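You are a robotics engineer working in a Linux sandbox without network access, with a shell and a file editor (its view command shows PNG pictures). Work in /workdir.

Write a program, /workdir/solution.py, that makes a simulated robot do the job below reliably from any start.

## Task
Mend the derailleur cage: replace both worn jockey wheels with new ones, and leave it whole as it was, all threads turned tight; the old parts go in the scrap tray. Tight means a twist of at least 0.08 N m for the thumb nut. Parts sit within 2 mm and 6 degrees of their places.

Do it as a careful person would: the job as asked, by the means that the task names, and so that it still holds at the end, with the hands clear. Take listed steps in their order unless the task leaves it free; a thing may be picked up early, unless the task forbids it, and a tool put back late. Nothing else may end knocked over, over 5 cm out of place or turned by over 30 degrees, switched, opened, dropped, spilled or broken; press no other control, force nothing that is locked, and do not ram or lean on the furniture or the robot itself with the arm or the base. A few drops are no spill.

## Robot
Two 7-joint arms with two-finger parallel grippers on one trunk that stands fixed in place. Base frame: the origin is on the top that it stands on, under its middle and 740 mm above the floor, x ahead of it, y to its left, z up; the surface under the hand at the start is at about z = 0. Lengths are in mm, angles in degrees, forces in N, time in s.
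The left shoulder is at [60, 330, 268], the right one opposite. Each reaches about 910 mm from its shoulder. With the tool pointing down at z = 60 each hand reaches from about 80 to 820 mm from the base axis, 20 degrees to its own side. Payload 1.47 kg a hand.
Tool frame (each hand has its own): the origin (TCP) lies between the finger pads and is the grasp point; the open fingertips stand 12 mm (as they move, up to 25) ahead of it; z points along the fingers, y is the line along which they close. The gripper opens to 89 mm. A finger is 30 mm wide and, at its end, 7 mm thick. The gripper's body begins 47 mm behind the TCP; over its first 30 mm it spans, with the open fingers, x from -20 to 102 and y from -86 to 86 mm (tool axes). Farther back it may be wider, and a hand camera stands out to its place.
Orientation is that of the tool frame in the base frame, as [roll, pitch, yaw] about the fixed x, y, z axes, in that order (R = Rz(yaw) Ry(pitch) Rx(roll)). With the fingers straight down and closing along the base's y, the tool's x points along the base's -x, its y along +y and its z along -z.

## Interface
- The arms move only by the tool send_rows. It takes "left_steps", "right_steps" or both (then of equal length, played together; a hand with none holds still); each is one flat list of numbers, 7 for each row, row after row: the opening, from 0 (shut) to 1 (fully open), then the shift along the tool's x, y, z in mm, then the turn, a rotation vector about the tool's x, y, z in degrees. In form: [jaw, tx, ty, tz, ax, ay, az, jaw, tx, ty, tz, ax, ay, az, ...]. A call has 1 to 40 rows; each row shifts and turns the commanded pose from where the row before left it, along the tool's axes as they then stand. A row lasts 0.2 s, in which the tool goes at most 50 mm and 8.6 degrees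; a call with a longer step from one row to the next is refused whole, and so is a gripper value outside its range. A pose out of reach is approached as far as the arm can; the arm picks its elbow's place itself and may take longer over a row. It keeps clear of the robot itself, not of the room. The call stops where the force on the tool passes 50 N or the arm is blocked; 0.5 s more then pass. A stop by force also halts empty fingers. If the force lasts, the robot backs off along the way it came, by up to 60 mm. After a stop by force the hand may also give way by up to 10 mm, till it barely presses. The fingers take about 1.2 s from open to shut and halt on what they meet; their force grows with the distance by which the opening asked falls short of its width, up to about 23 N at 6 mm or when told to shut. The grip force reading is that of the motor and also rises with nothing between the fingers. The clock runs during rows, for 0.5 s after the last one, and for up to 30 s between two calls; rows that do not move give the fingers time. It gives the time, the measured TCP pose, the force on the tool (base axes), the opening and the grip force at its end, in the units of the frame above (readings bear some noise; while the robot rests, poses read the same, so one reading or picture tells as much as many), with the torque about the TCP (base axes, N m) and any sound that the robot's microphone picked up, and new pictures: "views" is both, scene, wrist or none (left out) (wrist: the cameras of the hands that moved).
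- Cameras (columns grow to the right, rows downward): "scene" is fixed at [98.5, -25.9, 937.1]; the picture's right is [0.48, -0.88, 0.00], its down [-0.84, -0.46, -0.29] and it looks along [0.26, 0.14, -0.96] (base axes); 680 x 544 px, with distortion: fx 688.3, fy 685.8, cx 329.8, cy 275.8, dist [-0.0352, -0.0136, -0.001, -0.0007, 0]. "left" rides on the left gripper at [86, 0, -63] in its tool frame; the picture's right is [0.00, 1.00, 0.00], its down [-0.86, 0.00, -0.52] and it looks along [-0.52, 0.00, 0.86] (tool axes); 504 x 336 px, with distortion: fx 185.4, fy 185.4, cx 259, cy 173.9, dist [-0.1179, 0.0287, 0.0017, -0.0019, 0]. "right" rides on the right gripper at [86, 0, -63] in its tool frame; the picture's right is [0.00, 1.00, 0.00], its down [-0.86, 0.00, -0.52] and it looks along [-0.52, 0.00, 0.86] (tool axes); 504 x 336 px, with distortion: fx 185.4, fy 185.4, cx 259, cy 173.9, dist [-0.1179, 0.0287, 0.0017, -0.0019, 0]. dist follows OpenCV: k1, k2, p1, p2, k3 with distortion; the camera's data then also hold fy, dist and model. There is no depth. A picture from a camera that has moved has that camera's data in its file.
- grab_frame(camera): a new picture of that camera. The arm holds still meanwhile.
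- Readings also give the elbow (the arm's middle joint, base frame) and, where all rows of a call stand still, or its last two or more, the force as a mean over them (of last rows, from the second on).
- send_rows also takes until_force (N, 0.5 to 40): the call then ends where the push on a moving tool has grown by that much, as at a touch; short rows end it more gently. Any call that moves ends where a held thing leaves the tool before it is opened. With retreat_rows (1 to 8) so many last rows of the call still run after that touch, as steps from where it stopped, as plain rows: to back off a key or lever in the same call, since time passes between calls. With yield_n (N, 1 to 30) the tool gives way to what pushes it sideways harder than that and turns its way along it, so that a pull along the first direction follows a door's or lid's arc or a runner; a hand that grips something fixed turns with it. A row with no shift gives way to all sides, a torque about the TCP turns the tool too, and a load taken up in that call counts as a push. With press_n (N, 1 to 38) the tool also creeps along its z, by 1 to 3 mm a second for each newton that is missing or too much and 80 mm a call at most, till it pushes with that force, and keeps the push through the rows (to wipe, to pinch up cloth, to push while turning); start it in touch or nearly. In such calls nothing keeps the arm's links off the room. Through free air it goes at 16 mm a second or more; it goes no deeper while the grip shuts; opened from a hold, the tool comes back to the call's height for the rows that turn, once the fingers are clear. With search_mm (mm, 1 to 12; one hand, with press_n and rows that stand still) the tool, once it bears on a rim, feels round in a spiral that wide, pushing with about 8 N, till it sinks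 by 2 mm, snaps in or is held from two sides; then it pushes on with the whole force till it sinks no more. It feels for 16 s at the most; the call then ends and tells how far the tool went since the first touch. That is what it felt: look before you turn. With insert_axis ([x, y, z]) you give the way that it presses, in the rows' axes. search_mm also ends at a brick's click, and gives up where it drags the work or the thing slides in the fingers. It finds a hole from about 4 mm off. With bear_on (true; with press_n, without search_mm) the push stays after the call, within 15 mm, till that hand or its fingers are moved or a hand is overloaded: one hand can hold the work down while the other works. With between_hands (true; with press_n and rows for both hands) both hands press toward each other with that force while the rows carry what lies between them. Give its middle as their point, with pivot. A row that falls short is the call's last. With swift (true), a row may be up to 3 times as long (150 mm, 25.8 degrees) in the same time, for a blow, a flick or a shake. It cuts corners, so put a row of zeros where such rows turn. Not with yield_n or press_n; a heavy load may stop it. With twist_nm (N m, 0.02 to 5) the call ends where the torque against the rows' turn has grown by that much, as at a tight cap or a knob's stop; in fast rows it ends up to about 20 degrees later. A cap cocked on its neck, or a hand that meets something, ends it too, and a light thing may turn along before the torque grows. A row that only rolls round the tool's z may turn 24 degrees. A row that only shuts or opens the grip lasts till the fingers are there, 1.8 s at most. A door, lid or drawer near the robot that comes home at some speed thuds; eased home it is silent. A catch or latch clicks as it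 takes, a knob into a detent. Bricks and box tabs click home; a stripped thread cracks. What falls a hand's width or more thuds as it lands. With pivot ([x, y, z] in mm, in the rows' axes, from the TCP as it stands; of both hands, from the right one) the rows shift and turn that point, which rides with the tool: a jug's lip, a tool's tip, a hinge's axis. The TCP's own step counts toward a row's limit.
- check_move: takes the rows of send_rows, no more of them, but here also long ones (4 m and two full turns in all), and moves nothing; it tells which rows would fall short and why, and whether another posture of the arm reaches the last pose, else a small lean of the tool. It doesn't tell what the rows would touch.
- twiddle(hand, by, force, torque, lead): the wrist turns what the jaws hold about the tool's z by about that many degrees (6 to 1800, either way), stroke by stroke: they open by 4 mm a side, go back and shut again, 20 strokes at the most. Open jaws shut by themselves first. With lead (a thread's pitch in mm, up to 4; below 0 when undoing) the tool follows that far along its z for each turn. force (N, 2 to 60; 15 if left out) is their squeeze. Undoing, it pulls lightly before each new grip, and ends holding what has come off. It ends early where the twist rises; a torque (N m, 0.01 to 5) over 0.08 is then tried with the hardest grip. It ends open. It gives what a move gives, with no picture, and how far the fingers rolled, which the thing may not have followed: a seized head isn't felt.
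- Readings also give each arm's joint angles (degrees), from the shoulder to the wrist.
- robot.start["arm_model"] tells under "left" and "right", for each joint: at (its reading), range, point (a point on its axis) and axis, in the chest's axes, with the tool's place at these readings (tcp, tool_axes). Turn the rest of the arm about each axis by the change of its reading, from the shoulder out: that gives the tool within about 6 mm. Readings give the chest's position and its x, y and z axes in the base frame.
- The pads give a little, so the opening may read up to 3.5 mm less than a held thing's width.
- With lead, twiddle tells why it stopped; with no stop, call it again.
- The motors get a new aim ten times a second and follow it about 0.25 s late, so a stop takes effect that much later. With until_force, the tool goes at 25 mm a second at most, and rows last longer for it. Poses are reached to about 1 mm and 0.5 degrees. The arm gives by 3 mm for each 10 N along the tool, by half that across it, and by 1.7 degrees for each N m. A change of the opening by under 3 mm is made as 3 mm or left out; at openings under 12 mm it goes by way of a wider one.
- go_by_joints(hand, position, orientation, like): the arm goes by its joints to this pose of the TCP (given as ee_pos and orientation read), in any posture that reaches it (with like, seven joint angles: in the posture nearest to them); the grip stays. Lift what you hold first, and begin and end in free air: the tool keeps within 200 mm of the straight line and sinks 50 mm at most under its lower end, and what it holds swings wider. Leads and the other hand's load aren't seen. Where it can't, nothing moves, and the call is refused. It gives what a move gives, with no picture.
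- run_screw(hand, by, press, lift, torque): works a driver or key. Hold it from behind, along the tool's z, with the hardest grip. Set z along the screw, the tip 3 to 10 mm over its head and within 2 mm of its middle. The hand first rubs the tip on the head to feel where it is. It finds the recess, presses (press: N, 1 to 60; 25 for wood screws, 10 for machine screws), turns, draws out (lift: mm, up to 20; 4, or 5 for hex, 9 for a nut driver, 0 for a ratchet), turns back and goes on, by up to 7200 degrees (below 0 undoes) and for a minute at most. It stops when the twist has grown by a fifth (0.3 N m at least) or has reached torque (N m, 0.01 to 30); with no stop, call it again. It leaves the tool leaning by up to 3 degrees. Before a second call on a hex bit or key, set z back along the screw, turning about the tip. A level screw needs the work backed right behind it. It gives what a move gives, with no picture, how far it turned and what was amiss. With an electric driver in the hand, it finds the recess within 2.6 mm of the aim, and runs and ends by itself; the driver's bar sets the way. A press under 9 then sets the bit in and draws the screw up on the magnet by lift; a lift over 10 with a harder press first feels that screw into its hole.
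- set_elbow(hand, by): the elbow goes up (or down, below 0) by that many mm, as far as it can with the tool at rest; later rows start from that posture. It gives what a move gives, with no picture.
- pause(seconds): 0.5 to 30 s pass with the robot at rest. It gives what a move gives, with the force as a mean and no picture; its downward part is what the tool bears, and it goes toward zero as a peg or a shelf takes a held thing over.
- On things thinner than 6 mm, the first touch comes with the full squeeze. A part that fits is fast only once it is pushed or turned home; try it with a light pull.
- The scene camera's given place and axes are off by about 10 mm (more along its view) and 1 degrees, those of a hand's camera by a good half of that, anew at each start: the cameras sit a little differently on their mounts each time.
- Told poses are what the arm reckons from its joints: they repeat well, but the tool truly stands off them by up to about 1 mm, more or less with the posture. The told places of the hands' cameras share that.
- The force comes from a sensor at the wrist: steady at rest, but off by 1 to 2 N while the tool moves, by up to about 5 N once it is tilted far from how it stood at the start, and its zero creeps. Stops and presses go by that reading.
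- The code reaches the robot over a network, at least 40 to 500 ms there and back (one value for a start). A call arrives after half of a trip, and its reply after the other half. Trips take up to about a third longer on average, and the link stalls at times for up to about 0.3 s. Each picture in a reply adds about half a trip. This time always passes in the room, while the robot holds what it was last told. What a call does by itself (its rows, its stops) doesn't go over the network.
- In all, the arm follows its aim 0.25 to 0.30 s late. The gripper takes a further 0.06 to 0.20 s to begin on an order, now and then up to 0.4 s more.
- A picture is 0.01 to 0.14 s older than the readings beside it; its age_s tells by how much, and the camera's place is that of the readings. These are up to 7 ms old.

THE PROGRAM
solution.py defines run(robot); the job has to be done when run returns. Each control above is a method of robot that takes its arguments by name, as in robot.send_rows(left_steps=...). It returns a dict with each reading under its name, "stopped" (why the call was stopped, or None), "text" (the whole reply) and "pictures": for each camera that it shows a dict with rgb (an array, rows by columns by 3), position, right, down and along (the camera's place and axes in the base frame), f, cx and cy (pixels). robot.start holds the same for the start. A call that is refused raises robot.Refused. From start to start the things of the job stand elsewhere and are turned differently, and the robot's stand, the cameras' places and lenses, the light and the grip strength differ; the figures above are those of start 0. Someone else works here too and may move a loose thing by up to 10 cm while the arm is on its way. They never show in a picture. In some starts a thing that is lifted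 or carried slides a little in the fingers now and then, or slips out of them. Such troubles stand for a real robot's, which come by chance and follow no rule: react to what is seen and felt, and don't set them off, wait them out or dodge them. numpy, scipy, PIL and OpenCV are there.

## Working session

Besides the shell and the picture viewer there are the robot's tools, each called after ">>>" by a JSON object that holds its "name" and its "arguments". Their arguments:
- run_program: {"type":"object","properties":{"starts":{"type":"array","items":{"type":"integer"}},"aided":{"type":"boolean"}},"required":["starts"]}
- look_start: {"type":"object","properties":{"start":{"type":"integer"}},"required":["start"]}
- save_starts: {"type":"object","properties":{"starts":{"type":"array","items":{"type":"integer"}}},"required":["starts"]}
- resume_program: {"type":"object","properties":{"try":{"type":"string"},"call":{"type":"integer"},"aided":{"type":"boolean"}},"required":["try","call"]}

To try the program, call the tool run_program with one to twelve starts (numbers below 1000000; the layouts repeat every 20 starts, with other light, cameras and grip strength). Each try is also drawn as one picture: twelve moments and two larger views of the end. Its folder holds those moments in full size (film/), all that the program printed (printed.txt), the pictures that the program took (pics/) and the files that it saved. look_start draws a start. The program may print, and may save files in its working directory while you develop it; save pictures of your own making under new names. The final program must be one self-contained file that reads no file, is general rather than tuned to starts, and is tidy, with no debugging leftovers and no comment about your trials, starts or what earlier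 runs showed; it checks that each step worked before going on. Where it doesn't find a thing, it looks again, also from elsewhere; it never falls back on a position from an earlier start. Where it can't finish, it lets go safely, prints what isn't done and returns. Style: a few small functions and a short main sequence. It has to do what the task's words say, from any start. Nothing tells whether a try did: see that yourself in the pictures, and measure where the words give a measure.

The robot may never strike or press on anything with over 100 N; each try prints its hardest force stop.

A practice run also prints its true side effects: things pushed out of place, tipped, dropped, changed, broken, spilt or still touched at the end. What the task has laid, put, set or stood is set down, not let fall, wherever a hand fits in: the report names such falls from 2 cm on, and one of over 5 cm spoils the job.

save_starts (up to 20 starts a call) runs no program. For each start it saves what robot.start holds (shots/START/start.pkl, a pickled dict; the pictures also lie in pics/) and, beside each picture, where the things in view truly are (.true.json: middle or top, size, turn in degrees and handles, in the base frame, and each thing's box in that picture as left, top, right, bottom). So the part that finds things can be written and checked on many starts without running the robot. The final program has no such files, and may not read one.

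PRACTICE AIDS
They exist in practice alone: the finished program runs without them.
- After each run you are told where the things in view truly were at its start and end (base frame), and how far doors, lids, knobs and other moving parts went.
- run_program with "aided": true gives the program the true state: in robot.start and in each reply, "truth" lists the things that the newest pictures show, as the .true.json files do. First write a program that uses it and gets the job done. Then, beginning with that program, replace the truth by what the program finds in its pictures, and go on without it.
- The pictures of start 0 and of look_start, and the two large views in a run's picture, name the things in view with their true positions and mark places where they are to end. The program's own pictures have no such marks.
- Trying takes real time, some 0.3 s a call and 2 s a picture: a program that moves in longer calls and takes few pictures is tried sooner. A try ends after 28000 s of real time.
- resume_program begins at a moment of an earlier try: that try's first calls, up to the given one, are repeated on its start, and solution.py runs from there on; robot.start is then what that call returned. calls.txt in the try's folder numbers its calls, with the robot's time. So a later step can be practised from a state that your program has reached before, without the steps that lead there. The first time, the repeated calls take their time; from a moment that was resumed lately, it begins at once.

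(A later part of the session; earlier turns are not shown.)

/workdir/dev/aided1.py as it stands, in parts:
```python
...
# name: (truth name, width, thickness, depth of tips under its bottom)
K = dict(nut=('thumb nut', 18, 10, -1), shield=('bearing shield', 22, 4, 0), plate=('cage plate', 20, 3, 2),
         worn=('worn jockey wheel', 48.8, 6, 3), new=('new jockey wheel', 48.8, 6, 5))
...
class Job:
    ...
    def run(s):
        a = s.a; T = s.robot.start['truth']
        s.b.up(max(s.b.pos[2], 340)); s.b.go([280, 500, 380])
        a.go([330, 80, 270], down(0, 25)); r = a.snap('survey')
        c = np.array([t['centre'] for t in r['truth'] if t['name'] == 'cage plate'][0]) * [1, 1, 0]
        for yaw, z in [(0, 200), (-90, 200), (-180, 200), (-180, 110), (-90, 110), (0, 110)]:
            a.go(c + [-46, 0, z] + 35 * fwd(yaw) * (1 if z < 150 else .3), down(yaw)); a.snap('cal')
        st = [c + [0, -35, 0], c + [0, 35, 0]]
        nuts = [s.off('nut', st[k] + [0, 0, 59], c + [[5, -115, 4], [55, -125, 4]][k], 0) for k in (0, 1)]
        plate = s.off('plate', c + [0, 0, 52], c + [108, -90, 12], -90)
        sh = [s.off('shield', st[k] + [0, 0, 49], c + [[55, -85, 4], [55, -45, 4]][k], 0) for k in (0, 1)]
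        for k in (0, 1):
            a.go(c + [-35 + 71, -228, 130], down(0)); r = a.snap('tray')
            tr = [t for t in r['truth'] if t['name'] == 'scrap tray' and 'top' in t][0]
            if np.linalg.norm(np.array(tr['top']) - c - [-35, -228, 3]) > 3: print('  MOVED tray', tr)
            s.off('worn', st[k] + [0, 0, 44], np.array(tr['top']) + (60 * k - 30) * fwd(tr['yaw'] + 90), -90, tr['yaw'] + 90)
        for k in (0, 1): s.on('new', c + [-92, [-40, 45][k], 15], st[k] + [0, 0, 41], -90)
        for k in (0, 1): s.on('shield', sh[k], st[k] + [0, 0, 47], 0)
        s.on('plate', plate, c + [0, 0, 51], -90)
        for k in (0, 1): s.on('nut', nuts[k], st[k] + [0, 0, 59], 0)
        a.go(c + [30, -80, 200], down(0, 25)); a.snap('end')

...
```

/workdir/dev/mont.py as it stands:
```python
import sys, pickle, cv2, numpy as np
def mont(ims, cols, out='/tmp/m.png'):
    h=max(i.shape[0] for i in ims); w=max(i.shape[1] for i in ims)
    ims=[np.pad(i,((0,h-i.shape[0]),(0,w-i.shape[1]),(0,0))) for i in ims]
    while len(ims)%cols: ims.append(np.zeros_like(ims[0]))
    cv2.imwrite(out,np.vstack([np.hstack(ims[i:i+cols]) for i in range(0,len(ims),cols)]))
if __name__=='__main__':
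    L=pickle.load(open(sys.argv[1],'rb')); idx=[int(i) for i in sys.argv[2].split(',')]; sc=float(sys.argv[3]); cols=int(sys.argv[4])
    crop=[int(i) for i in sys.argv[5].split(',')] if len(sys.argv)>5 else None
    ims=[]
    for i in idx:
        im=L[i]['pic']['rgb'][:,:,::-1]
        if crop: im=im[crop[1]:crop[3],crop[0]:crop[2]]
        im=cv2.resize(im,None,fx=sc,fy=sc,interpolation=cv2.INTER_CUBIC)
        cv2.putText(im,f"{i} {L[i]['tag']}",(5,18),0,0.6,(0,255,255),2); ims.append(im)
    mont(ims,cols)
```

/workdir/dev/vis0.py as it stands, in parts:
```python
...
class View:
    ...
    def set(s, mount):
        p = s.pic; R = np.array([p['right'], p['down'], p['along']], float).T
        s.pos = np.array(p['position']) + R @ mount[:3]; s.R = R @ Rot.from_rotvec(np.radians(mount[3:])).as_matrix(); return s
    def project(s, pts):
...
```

View /tmp/m.png

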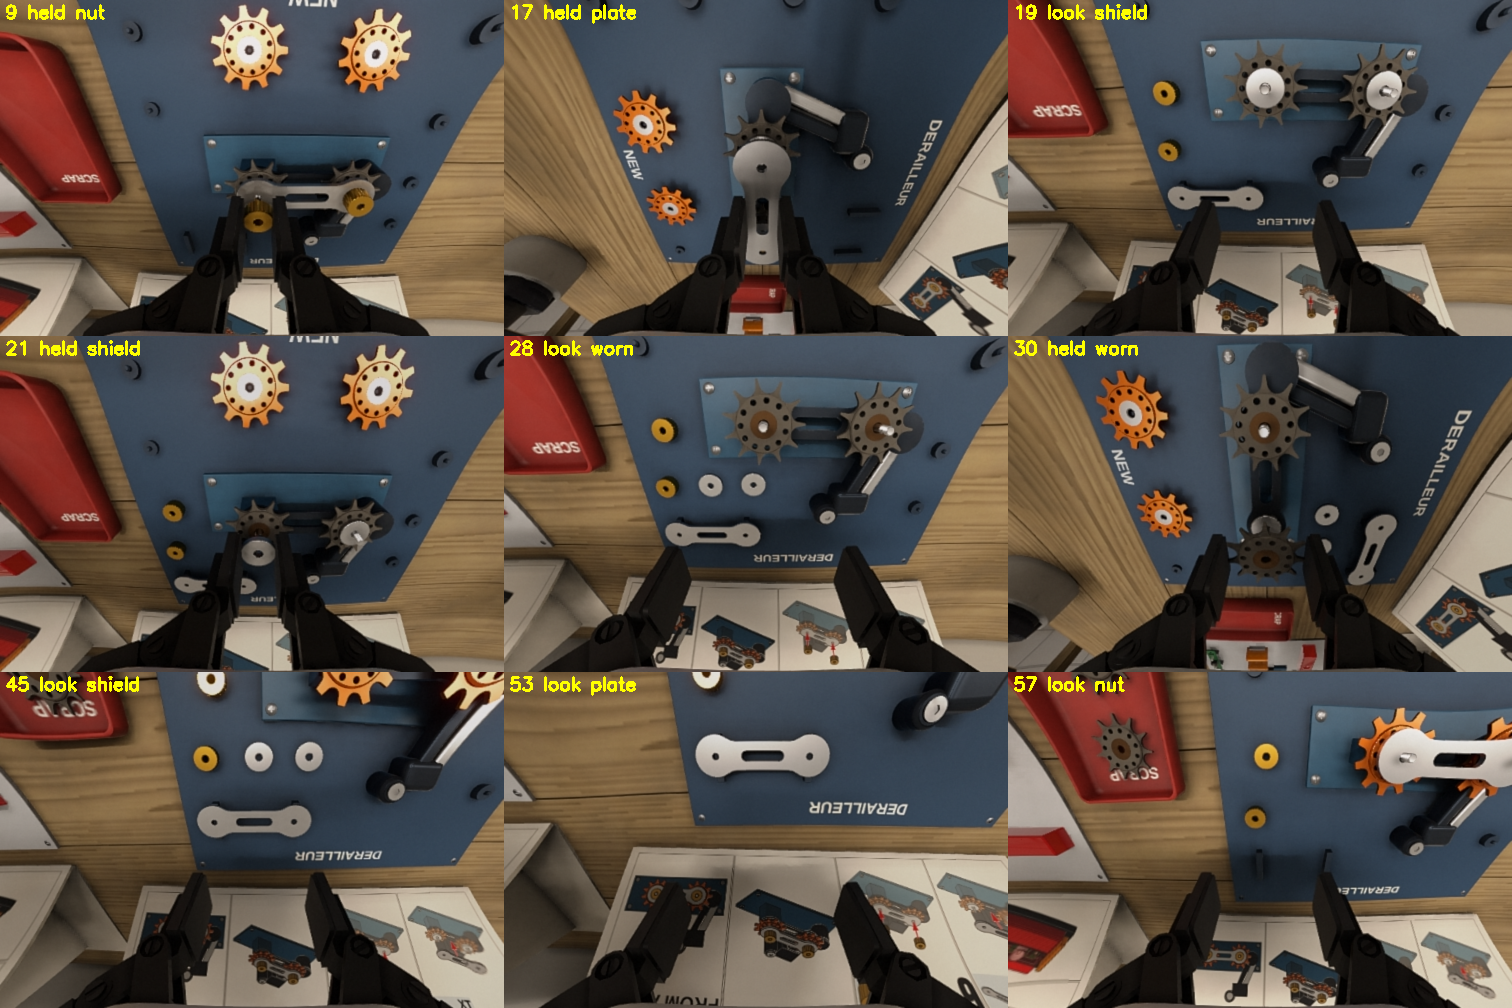

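```bash
mkdir -p /workdir/src; cd /workdir; cat > src/a_vision.py <<'EOF'
"""Replace both jockey wheels of the derailleur cage with the right hand.

Lengths are in mm and angles in degrees. Points in the table's plane are complex numbers, x + iy.
A pose is [x, y, z, tilt about x, tilt about y, yaw] of a part's middle.
"""
from dataclasses import dataclass

import cv2
import numpy as np
from scipy.optimize import least_squares
from scipy.spatial.transform import Rotation


# ---------------------------------------------------------------- shapes of the things

def way(angle):
    return np.exp(1j * np.radians(angle))


def arc(radius, centre=0, start=0, end=360):
    return centre + radius * way(np.linspace(start, end, 40))


def mirrored(half):
    return np.r_[half, -half]


def toothed(angles, radii):
    """Outline of a wheel with eleven teeth, from one flank of a tooth."""
    flank = np.array(radii) * way(np.array(angles))
    return np.outer(way(np.arange(11) * 360 / 11), np.r_[flank[::-1].conj(), flank]).ravel()


def trace(corners):
    """Evenly spaced points on a closed line, and the line's direction at each."""
    line = np.append(corners, corners[0])
    length = np.r_[0, np.cumsum(abs(np.diff(line)))]
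    at = np.linspace(0, length[-1], max(8, int(length[-1] / 1.5)), endpoint=False)
    along = np.interp(at + .2, length, line) - np.interp(at - .2, length, line)
    return np.interp(at, length, line), along / abs(along)


class Kind:
    """A flat thing: its outline, the lines on its top, and the turn after which it looks the same."""

    def __init__(self, name, width, height, period, rim, marks, face):
        self.name, self.width, self.height, self.period, self.face = name, width, height, period, face
        lines = [trace(line) for line in [rim, *marks]]
        self.points, self.tangents = np.hstack(lines)
        self.on_rim = np.arange(len(self.points)) < len(lines[0][0])
        self.radius = abs(rim).max()


WHEEL_HOLES = [arc(1.6, 13.4 * way((k + .5) * 360 / 11)) for k in range(11)] + [arc(2.7), arc(8)]
NUT = Kind('thumb nut', 18, 10, 0, arc(9), [arc(2.4)], arc(6))
SHIELD = Kind('bearing shield', 22, 4, 0, arc(11), [arc(2.7)], arc(7.5))
PLATE = Kind('cage plate', 20, 3, 180, mirrored(np.r_[20 - 10j, arc(15, 35, -122, 122), 20 + 10j]),
             [mirrored(arc(3.6, 11.7, -90, 90))], mirrored(arc(12, 35)))
WORN = Kind('worn wheel', 48.8, 6, 360 / 11, toothed([.8, 7, 16], [24.5, 18, 16.8]), WHEEL_HOLES, arc(10))
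NEW = Kind('new wheel', 48.8, 6, 360 / 11, toothed([4, 8, 16], [24.4, 19.8, 18.3]), WHEEL_HOLES, arc(10))
TRAY = Kind('scrap tray', 90, 22, 180, mirrored(np.r_[arc(8, 62 - 37j, -90, 0), arc(8, 62 + 37j, 0, 90)]),
            [], mirrored(arc(20, 15)))


# ---------------------------------------------------------------- seeing

def flat(point):
    return point[0] + 1j * point[1]


def xyz(point, z):
    return np.stack(np.broadcast_arrays(np.real(point), np.imag(point), z), -1).astype(float)


def axes(poses):
    return Rotation.from_euler('zyx', poses[..., :2:-1], degrees=True).as_matrix()


def edges(image):
    """Each pixel's edge as a doubled direction of the gradient, of length 1 on a clear edge."""
    down, right = np.gradient(cv2.GaussianBlur(np.log(image.clip(0) + 20), (0, 0), 1.1), axis=(0, 1))
    doubled = ((right + 1j * down) ** 2).sum(-1)
    strength = np.sqrt(abs(doubled))
    doubled /= (strength + 1e-6) * (cv2.dilate(strength, np.ones((5, 5))) + .015)
    return np.dstack([doubled.real, doubled.imag]).astype(np.float32)


def sample(image, pixels):
    return cv2.remap(image, np.float32(pixels.real), np.float32(pixels.imag), cv2.INTER_LINEAR)


class View:
    """A picture of the hand camera, enlarged twofold, with the camera's place."""

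    def __init__(self, picture, mount):
        self.picture = picture
        self.rgb = cv2.resize(np.float32(picture['rgb']), None, fx=2, fy=2, interpolation=cv2.INTER_CUBIC)
        self.edges = edges(self.rgb)
        self.remount(mount)

    def remount(self, mount):
        """Correct the told place by a shift and a turn in the camera's own axes."""
        told = np.array([self.picture[axis] for axis in ('right', 'down', 'along')]).T
        self.eye = self.picture['position'] + told @ mount[:3]
        self.axes = told @ Rotation.from_rotvec(mount[3:], degrees=True).as_matrix()
        return self

    def project(self, points):
        lens = self.picture
        k1, k2, p1, p2, k3 = lens['dist']
        seen = (points - self.eye) @ self.axes
        x, y = (np.clip(seen[..., k] / seen[..., 2].clip(1), -3, 3) for k in (0, 1))
        r2 = x * x + y * y
        bulge = 1 + r2 * (k1 + r2 * (k2 + r2 * k3))
        column = lens['cx'] + lens['f'] * (x * bulge + 2 * p1 * x * y + p2 * (r2 + 2 * x * x))
        row = lens['cy'] + lens['fy'] * (y * bulge + 2 * p2 * x * y + p1 * (r2 + 2 * y * y))
        return 2 * (column + 1j * row) + .5 + .5j

    def agreement(self, kind, poses):
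        """For each pose, the share of the kind's lines that the picture shows there."""
        turn, middle = axes(poses), poses[:, None, :3]
        eye = (self.eye - middle) @ turn
        near_side = kind.on_rim & (((flat(eye.T).T - kind.points) / kind.tangents).imag < 0)
        z = kind.height * (.5 - near_side)
        pixels, ahead = (self.project(middle + xyz(points, z) @ turn.swapaxes(1, 2))
                         for points in (kind.points, kind.points + .1 * kind.tangents))
        found = sample(self.edges, pixels).view(np.complex64)[..., 0]
        return -(found * np.exp(-2j * np.angle(ahead - pixels))).real.mean(-1)

    def colour(self, kind, pose):
        points = pose[:3] + xyz(kind.face, kind.height / 2) @ axes(pose).T
        return np.median(sample(self.rgb, self.project(points)[None])[0], 0)


def stencil(kind, yaw, grain):
    size = int(kind.radius / grain) + 3
    at = np.round(kind.points * way(yaw) / grain) + size * (1 + 1j)
    out = np.zeros((2 * size + 1, 2 * size + 1), np.complex64)
    np.add.at(out, (at.imag.astype(int), at.real.astype(int)), -(kind.tangents * way(yaw)) ** 2)
    return np.dstack([out.real, out.imag]) / len(at)


def candidates(views, kind, centre, reach, heights, grain, count=1):
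    """The level poses round a centre at which the pictures are most like the kind."""
    yaws = np.arange(0, kind.period or 1, np.degrees(2.5 * grain / kind.radius))
    stencils = [stencil(kind, yaw, grain) for yaw in yaws]
    border, inner = len(stencils[0]) // 2, int(reach / grain)
    steps = np.arange(-inner - border, inner + border + 1) * grain
    grid = centre + steps + 1j * steps[:, None]
    best = np.full((2 * inner + 1,) * 2, -1.)
    poses = np.dstack([xyz(grid[border:-border, border:-border], 0), np.zeros(best.shape + (3,))])
    for z in heights:
        field = sum(edges(sample(view.rgb, view.project(xyz(grid, z + kind.height / 2)))) for view in views)
        for yaw, shape in zip(yaws, stencils):
            score = cv2.matchTemplate(field, shape, cv2.TM_CCORR)
            poses[score > best, 2:] = z, 0, 0, yaw
            best = np.maximum(best, score)
    peaks = best >= cv2.dilate(best, np.ones((15, 15)))
    return poses[peaks][np.argsort(-best[peaks])[:count]]


def refine(views, kind, pose, spread):
    """Shift and turn a pose, by about the spread at first, till it fits best. Gives fit and pose."""
    random = np.random.default_rng(0)
    shape = np.diag(np.array(spread, float))
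    for _ in range(14):
        steps = random.standard_normal((200, 6)) @ shape
        fit = np.mean([view.agreement(kind, pose + steps) for view in views], 0)
        good = steps[np.argsort(-fit)[:25]]
        pose = pose + good.mean(0)
        sizes, ways = np.linalg.eigh(good.T @ good / len(good))
        shape = (ways * np.sqrt(sizes.clip(0))).T
    return np.mean([view.agreement(kind, pose[None])[0] for view in views]), pose
EOF
cat > dev/t1.py <<'EOF'
import sys, pickle, time; sys.path[:0]=['src','dev']
from a_vision import *
from mont import mont
np.set_printoptions(precision=2, suppress=True, linewidth=160)
def draw(v,kind,pose,half=None,res=.125):
    half=half or kind.radius+4
    t=np.arange(-half,half,res); g=flat(pose)+(t+1j*t[:,None])*way(pose[5])
    im=sample(v.rgb,v.project(xyz(g,pose[2]+kind.height/2))); im=(255*(np.clip(im,0,255)/255)**.7).astype('u1')[...,::-1].copy()
    for p in kind.points: cv2.circle(im,(int((p.real+half)/res),int((p.imag+half)/res)),1,(0,255,0),-1)
    return im
def calib(V,feats):
    m=np.zeros(6)
    for it in range(2):
        obs=[]
        for k,v in enumerate(V):
            v.remount(m)
            for j,(kind,p) in enumerate(feats):
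                uv=v.project(p[:3])/2
                if not(30<uv.real<474 and 30<uv.imag<215): continue
                q=candidates([v],kind,flat(p),20,[p[2]],.6)[0] if it==0 else p
                s,q=refine([v],kind,q,[1,1,0,0,0,2 if kind.period else 0])
                p[5]=q[5]
                obs.append((k,j,v.project(q[:3]),s))
        def f(x):
            e=np.array([V[k].remount(x[:6]).project(np.r_[x[6+2*j:8+2*j],feats[j][1][2]])-uv for k,j,uv,s in obs]); return np.r_[e.real,e.imag]
        r=least_squares(f,np.r_[m,np.ravel([p[:2] for _,p in feats])],loss='cauchy',f_scale=1); m=r.x[:6]
        for j,(_,p) in enumerate(feats): p[:2]=r.x[6+2*j:8+2*j]
        print(m,r.x[6:],'rms',np.sqrt(np.mean(r.fun**2)).round(2),'med',np.median(abs(r.fun)).round(2),np.array([o[3] for o in obs]).min().round(2),len(obs))
    return m
if __name__=='__main__':
  for st in (1,3,8,2):
    L=pickle.load(open(f'runs/010_start{st}/log.pkl','rb'))
    c=np.array([t['centre'] for t in L[0]['truth'] if t['name']=='cage plate'][0]+[0,0,0])*[1,1,0,0,0,0.]
    print(st,c[:2]); t0=time.time()
    V=[View(l['pic'],np.zeros(6)) for l in L[1:7]]
    feats=[(NUT,c+[0,-35,59,0,0,0]),(NUT,c+[0,35,59,0,0,0]),(PLATE,c+[0,0,52.5,0,0,90]),(NEW,c+[-92,-40,15,0,0,0]),(NEW,c+[-92,45,15,0,0,0])]
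    m=calib(V,feats); print(time.time()-t0)
  tags=[l['tag'] for l in L]; ix=lambda t:[i for i,x in enumerate(tags) if x==t]
  ims=[]
  for tag,k,kind,p in [('look plate',1,PLATE,[108,-90,13.5]),('tray',0,TRAY,[-35,-228,11]),('look worn',0,WORN,[0,-35,44]),('look new',0,NEW,[-92,-40,15]),('look shield',2,SHIELD,[55,-85,6]),('look nut',0,NUT,[0,-35,59])]:
    v=View(L[ix(tag)[k]]['pic'],m); p=c[:3]+p
    q=candidates([v],kind,flat(p),10,[p[2]],.5)[0]; s,q=refine([v],kind,q,[1,1,0,0,0,2 if kind.period else 0]); print(tag,s,q,p,v.colour(kind,q))
    ims.append(draw(v,kind,q,res=(kind.radius+4)/230))
  mont(ims,3)
EOF
python dev/t1.py
```

```text
1 [330.  60.]
[-6.96 -6.21  6.86  0.5   0.24 -0.85] [329.96  25.39 328.95  95.78 329.99  59.06 238.12  18.32 236.56 103.59] rms 1.65 med 0.27 0.35 30
[-6.93 -6.48  7.17  0.48  0.12 -0.46] [330.03  24.87 329.12  94.74 329.61  59.75 237.94  18.91 237.   103.75] rms 0.44 med 0.17 0.56 29
10.819852590560913
3 [280.  60.]
[-0.93  0.65 -1.59  0.11  0.11 -0.25] [281.88  25.02 281.09  95.47 281.42  60.12 189.21  19.44 188.57 104.74] rms 0.42 med 0.24 0.57 30
[-0.91  0.74 -1.53  0.15  0.07 -0.1 ] [281.84  24.89 281.2   95.35 281.43  60.06 189.12  19.56 188.7  104.87] rms 0.45 med 0.25 0.58 30
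10.671840190887451
8 [330. 110.]
[ 0.96 -2.84  2.16 -0.68  0.03  0.07] [331.4   75.68 331.17 145.18 331.33 110.61 240.47  69.29 239.56 154.72] rms 0.51 med 0.28 0.55 30
[ 0.75 -3.17  2.38 -0.76  0.07  0.11] [331.29  75.75 331.1  145.12 331.24 110.33 240.5   69.4  239.62 154.65] rms 0.38 med 0.3 0.58 30
9.120064735412598
2 [330. 160.]
[ 1.89  2.78  2.63 -0.08 -0.62  0.4 ] [331.33 125.16 331.44 195.28 331.49 160.22 239.27 120.56 239.6  205.5 ] rms 0.41 med 0.25 0.56 30
[ 1.9   2.72  2.55 -0.09 -0.58  0.25] [331.51 125.28 331.38 195.41 331.52 160.35 239.35 120.44 239.48 205.4 ] rms 0.39 med 0.22 0.56 30
9.447489023208618
look plate 0.8722624260876158 [439.36  71.11  13.5    0.     0.    89.8 ] [438.   70.   13.5] [182.61 172.19 163.17]
tray 0.5488441749649852 [293.18 -67.68  11.     0.     0.    -0.07] [295. -68.  11.] [146.75  60.92  52.83]
look worn 0.7188716511496827 [331.37 125.66  44.    -0.    -0.    25.22] [330. 125.  44.] [94.97 84.01 68.95]
look new 0.7573856793707608 [239.29 120.47  15.    -0.     0.    24.47] [238. 120.  15.] [233.42 136.52  54.01]
look shield 0.9112339965919223 [387.02  76.08   6.     0.     0.     0.  ] [385.  75.   6.] [194.4  185.23 175.14]
look nut 0.713463063135469 [331.22 125.48  59.     0.     0.     0.  ] [330. 125.  59.] [167.11 118.17  28.47]
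```

View /tmp/m.png

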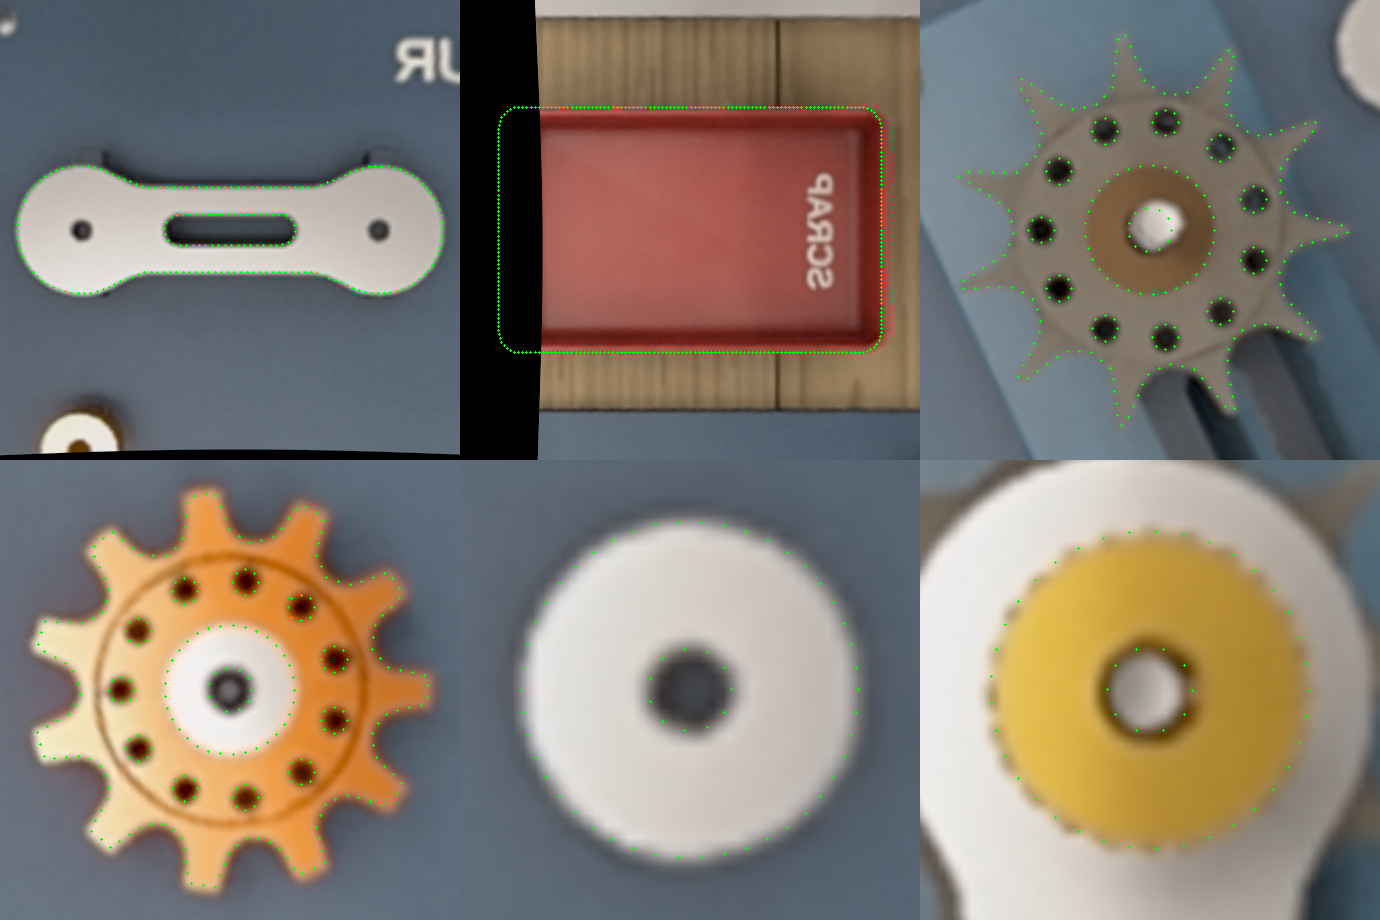

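```bash
cd /workdir; cat > dev/t2.py <<'EOF'
import sys; sys.path[:0]=['src','dev']
from t1 import *
L=pickle.load(open('runs/010_start2/log.pkl','rb')); m=np.array([ 1.9,2.72,2.55,-0.09,-0.58,0.25]); c=331.4+160.3j
FIX=[(-66j,70j,31,9),(-35j,35j,15,37),(-35j,-35j,11,41),(35j,35j,11,41),(68j,68j,16,30),(10+68j,62+45j,13,30),(62+45j,85+25j,15,34),(-92-40j,-92-40j,10,14),(-92+45j,-92+45j,10,14),(95-55j,130-55j,3,12),(95-125j,130-125j,3,12)]+[(p,p,8,14) for p in (-100+125j,-40+125j,25+125j,85+125j,-97-115j,-45-115j)]
ims=[]
for i,z in ((65,12),(2,30),(1,30),(3,30)):
    v=View(L[i]['pic'],m); t=np.arange(-165,185,.5); g=c+t[:,None]+1j*(t-10)
    im=sample(v.rgb,v.project(xyz(g,z))); im=(255*(np.clip(im,0,255)/255)**.6).astype('u1')[...,::-1].copy()
    for a,b,r,top in FIX:
        if (top>20)!=(z>20): continue
        d=np.degrees(np.angle(b-a)); o=np.r_[arc(r,b,d-90,d+90),arc(r,a,d+90,d+270)]
        cv2.polylines(im,[np.c_[(o.imag+175)*2,(o.real+165)*2].astype(np.int32)],True,(0,255,0))
    ims.append(im if z<20 else cv2.resize(im[230:580,250:600],None,fx=2,fy=2))
mont(ims,2)
EOF
python dev/t2.py
```

```text
(no output)
```

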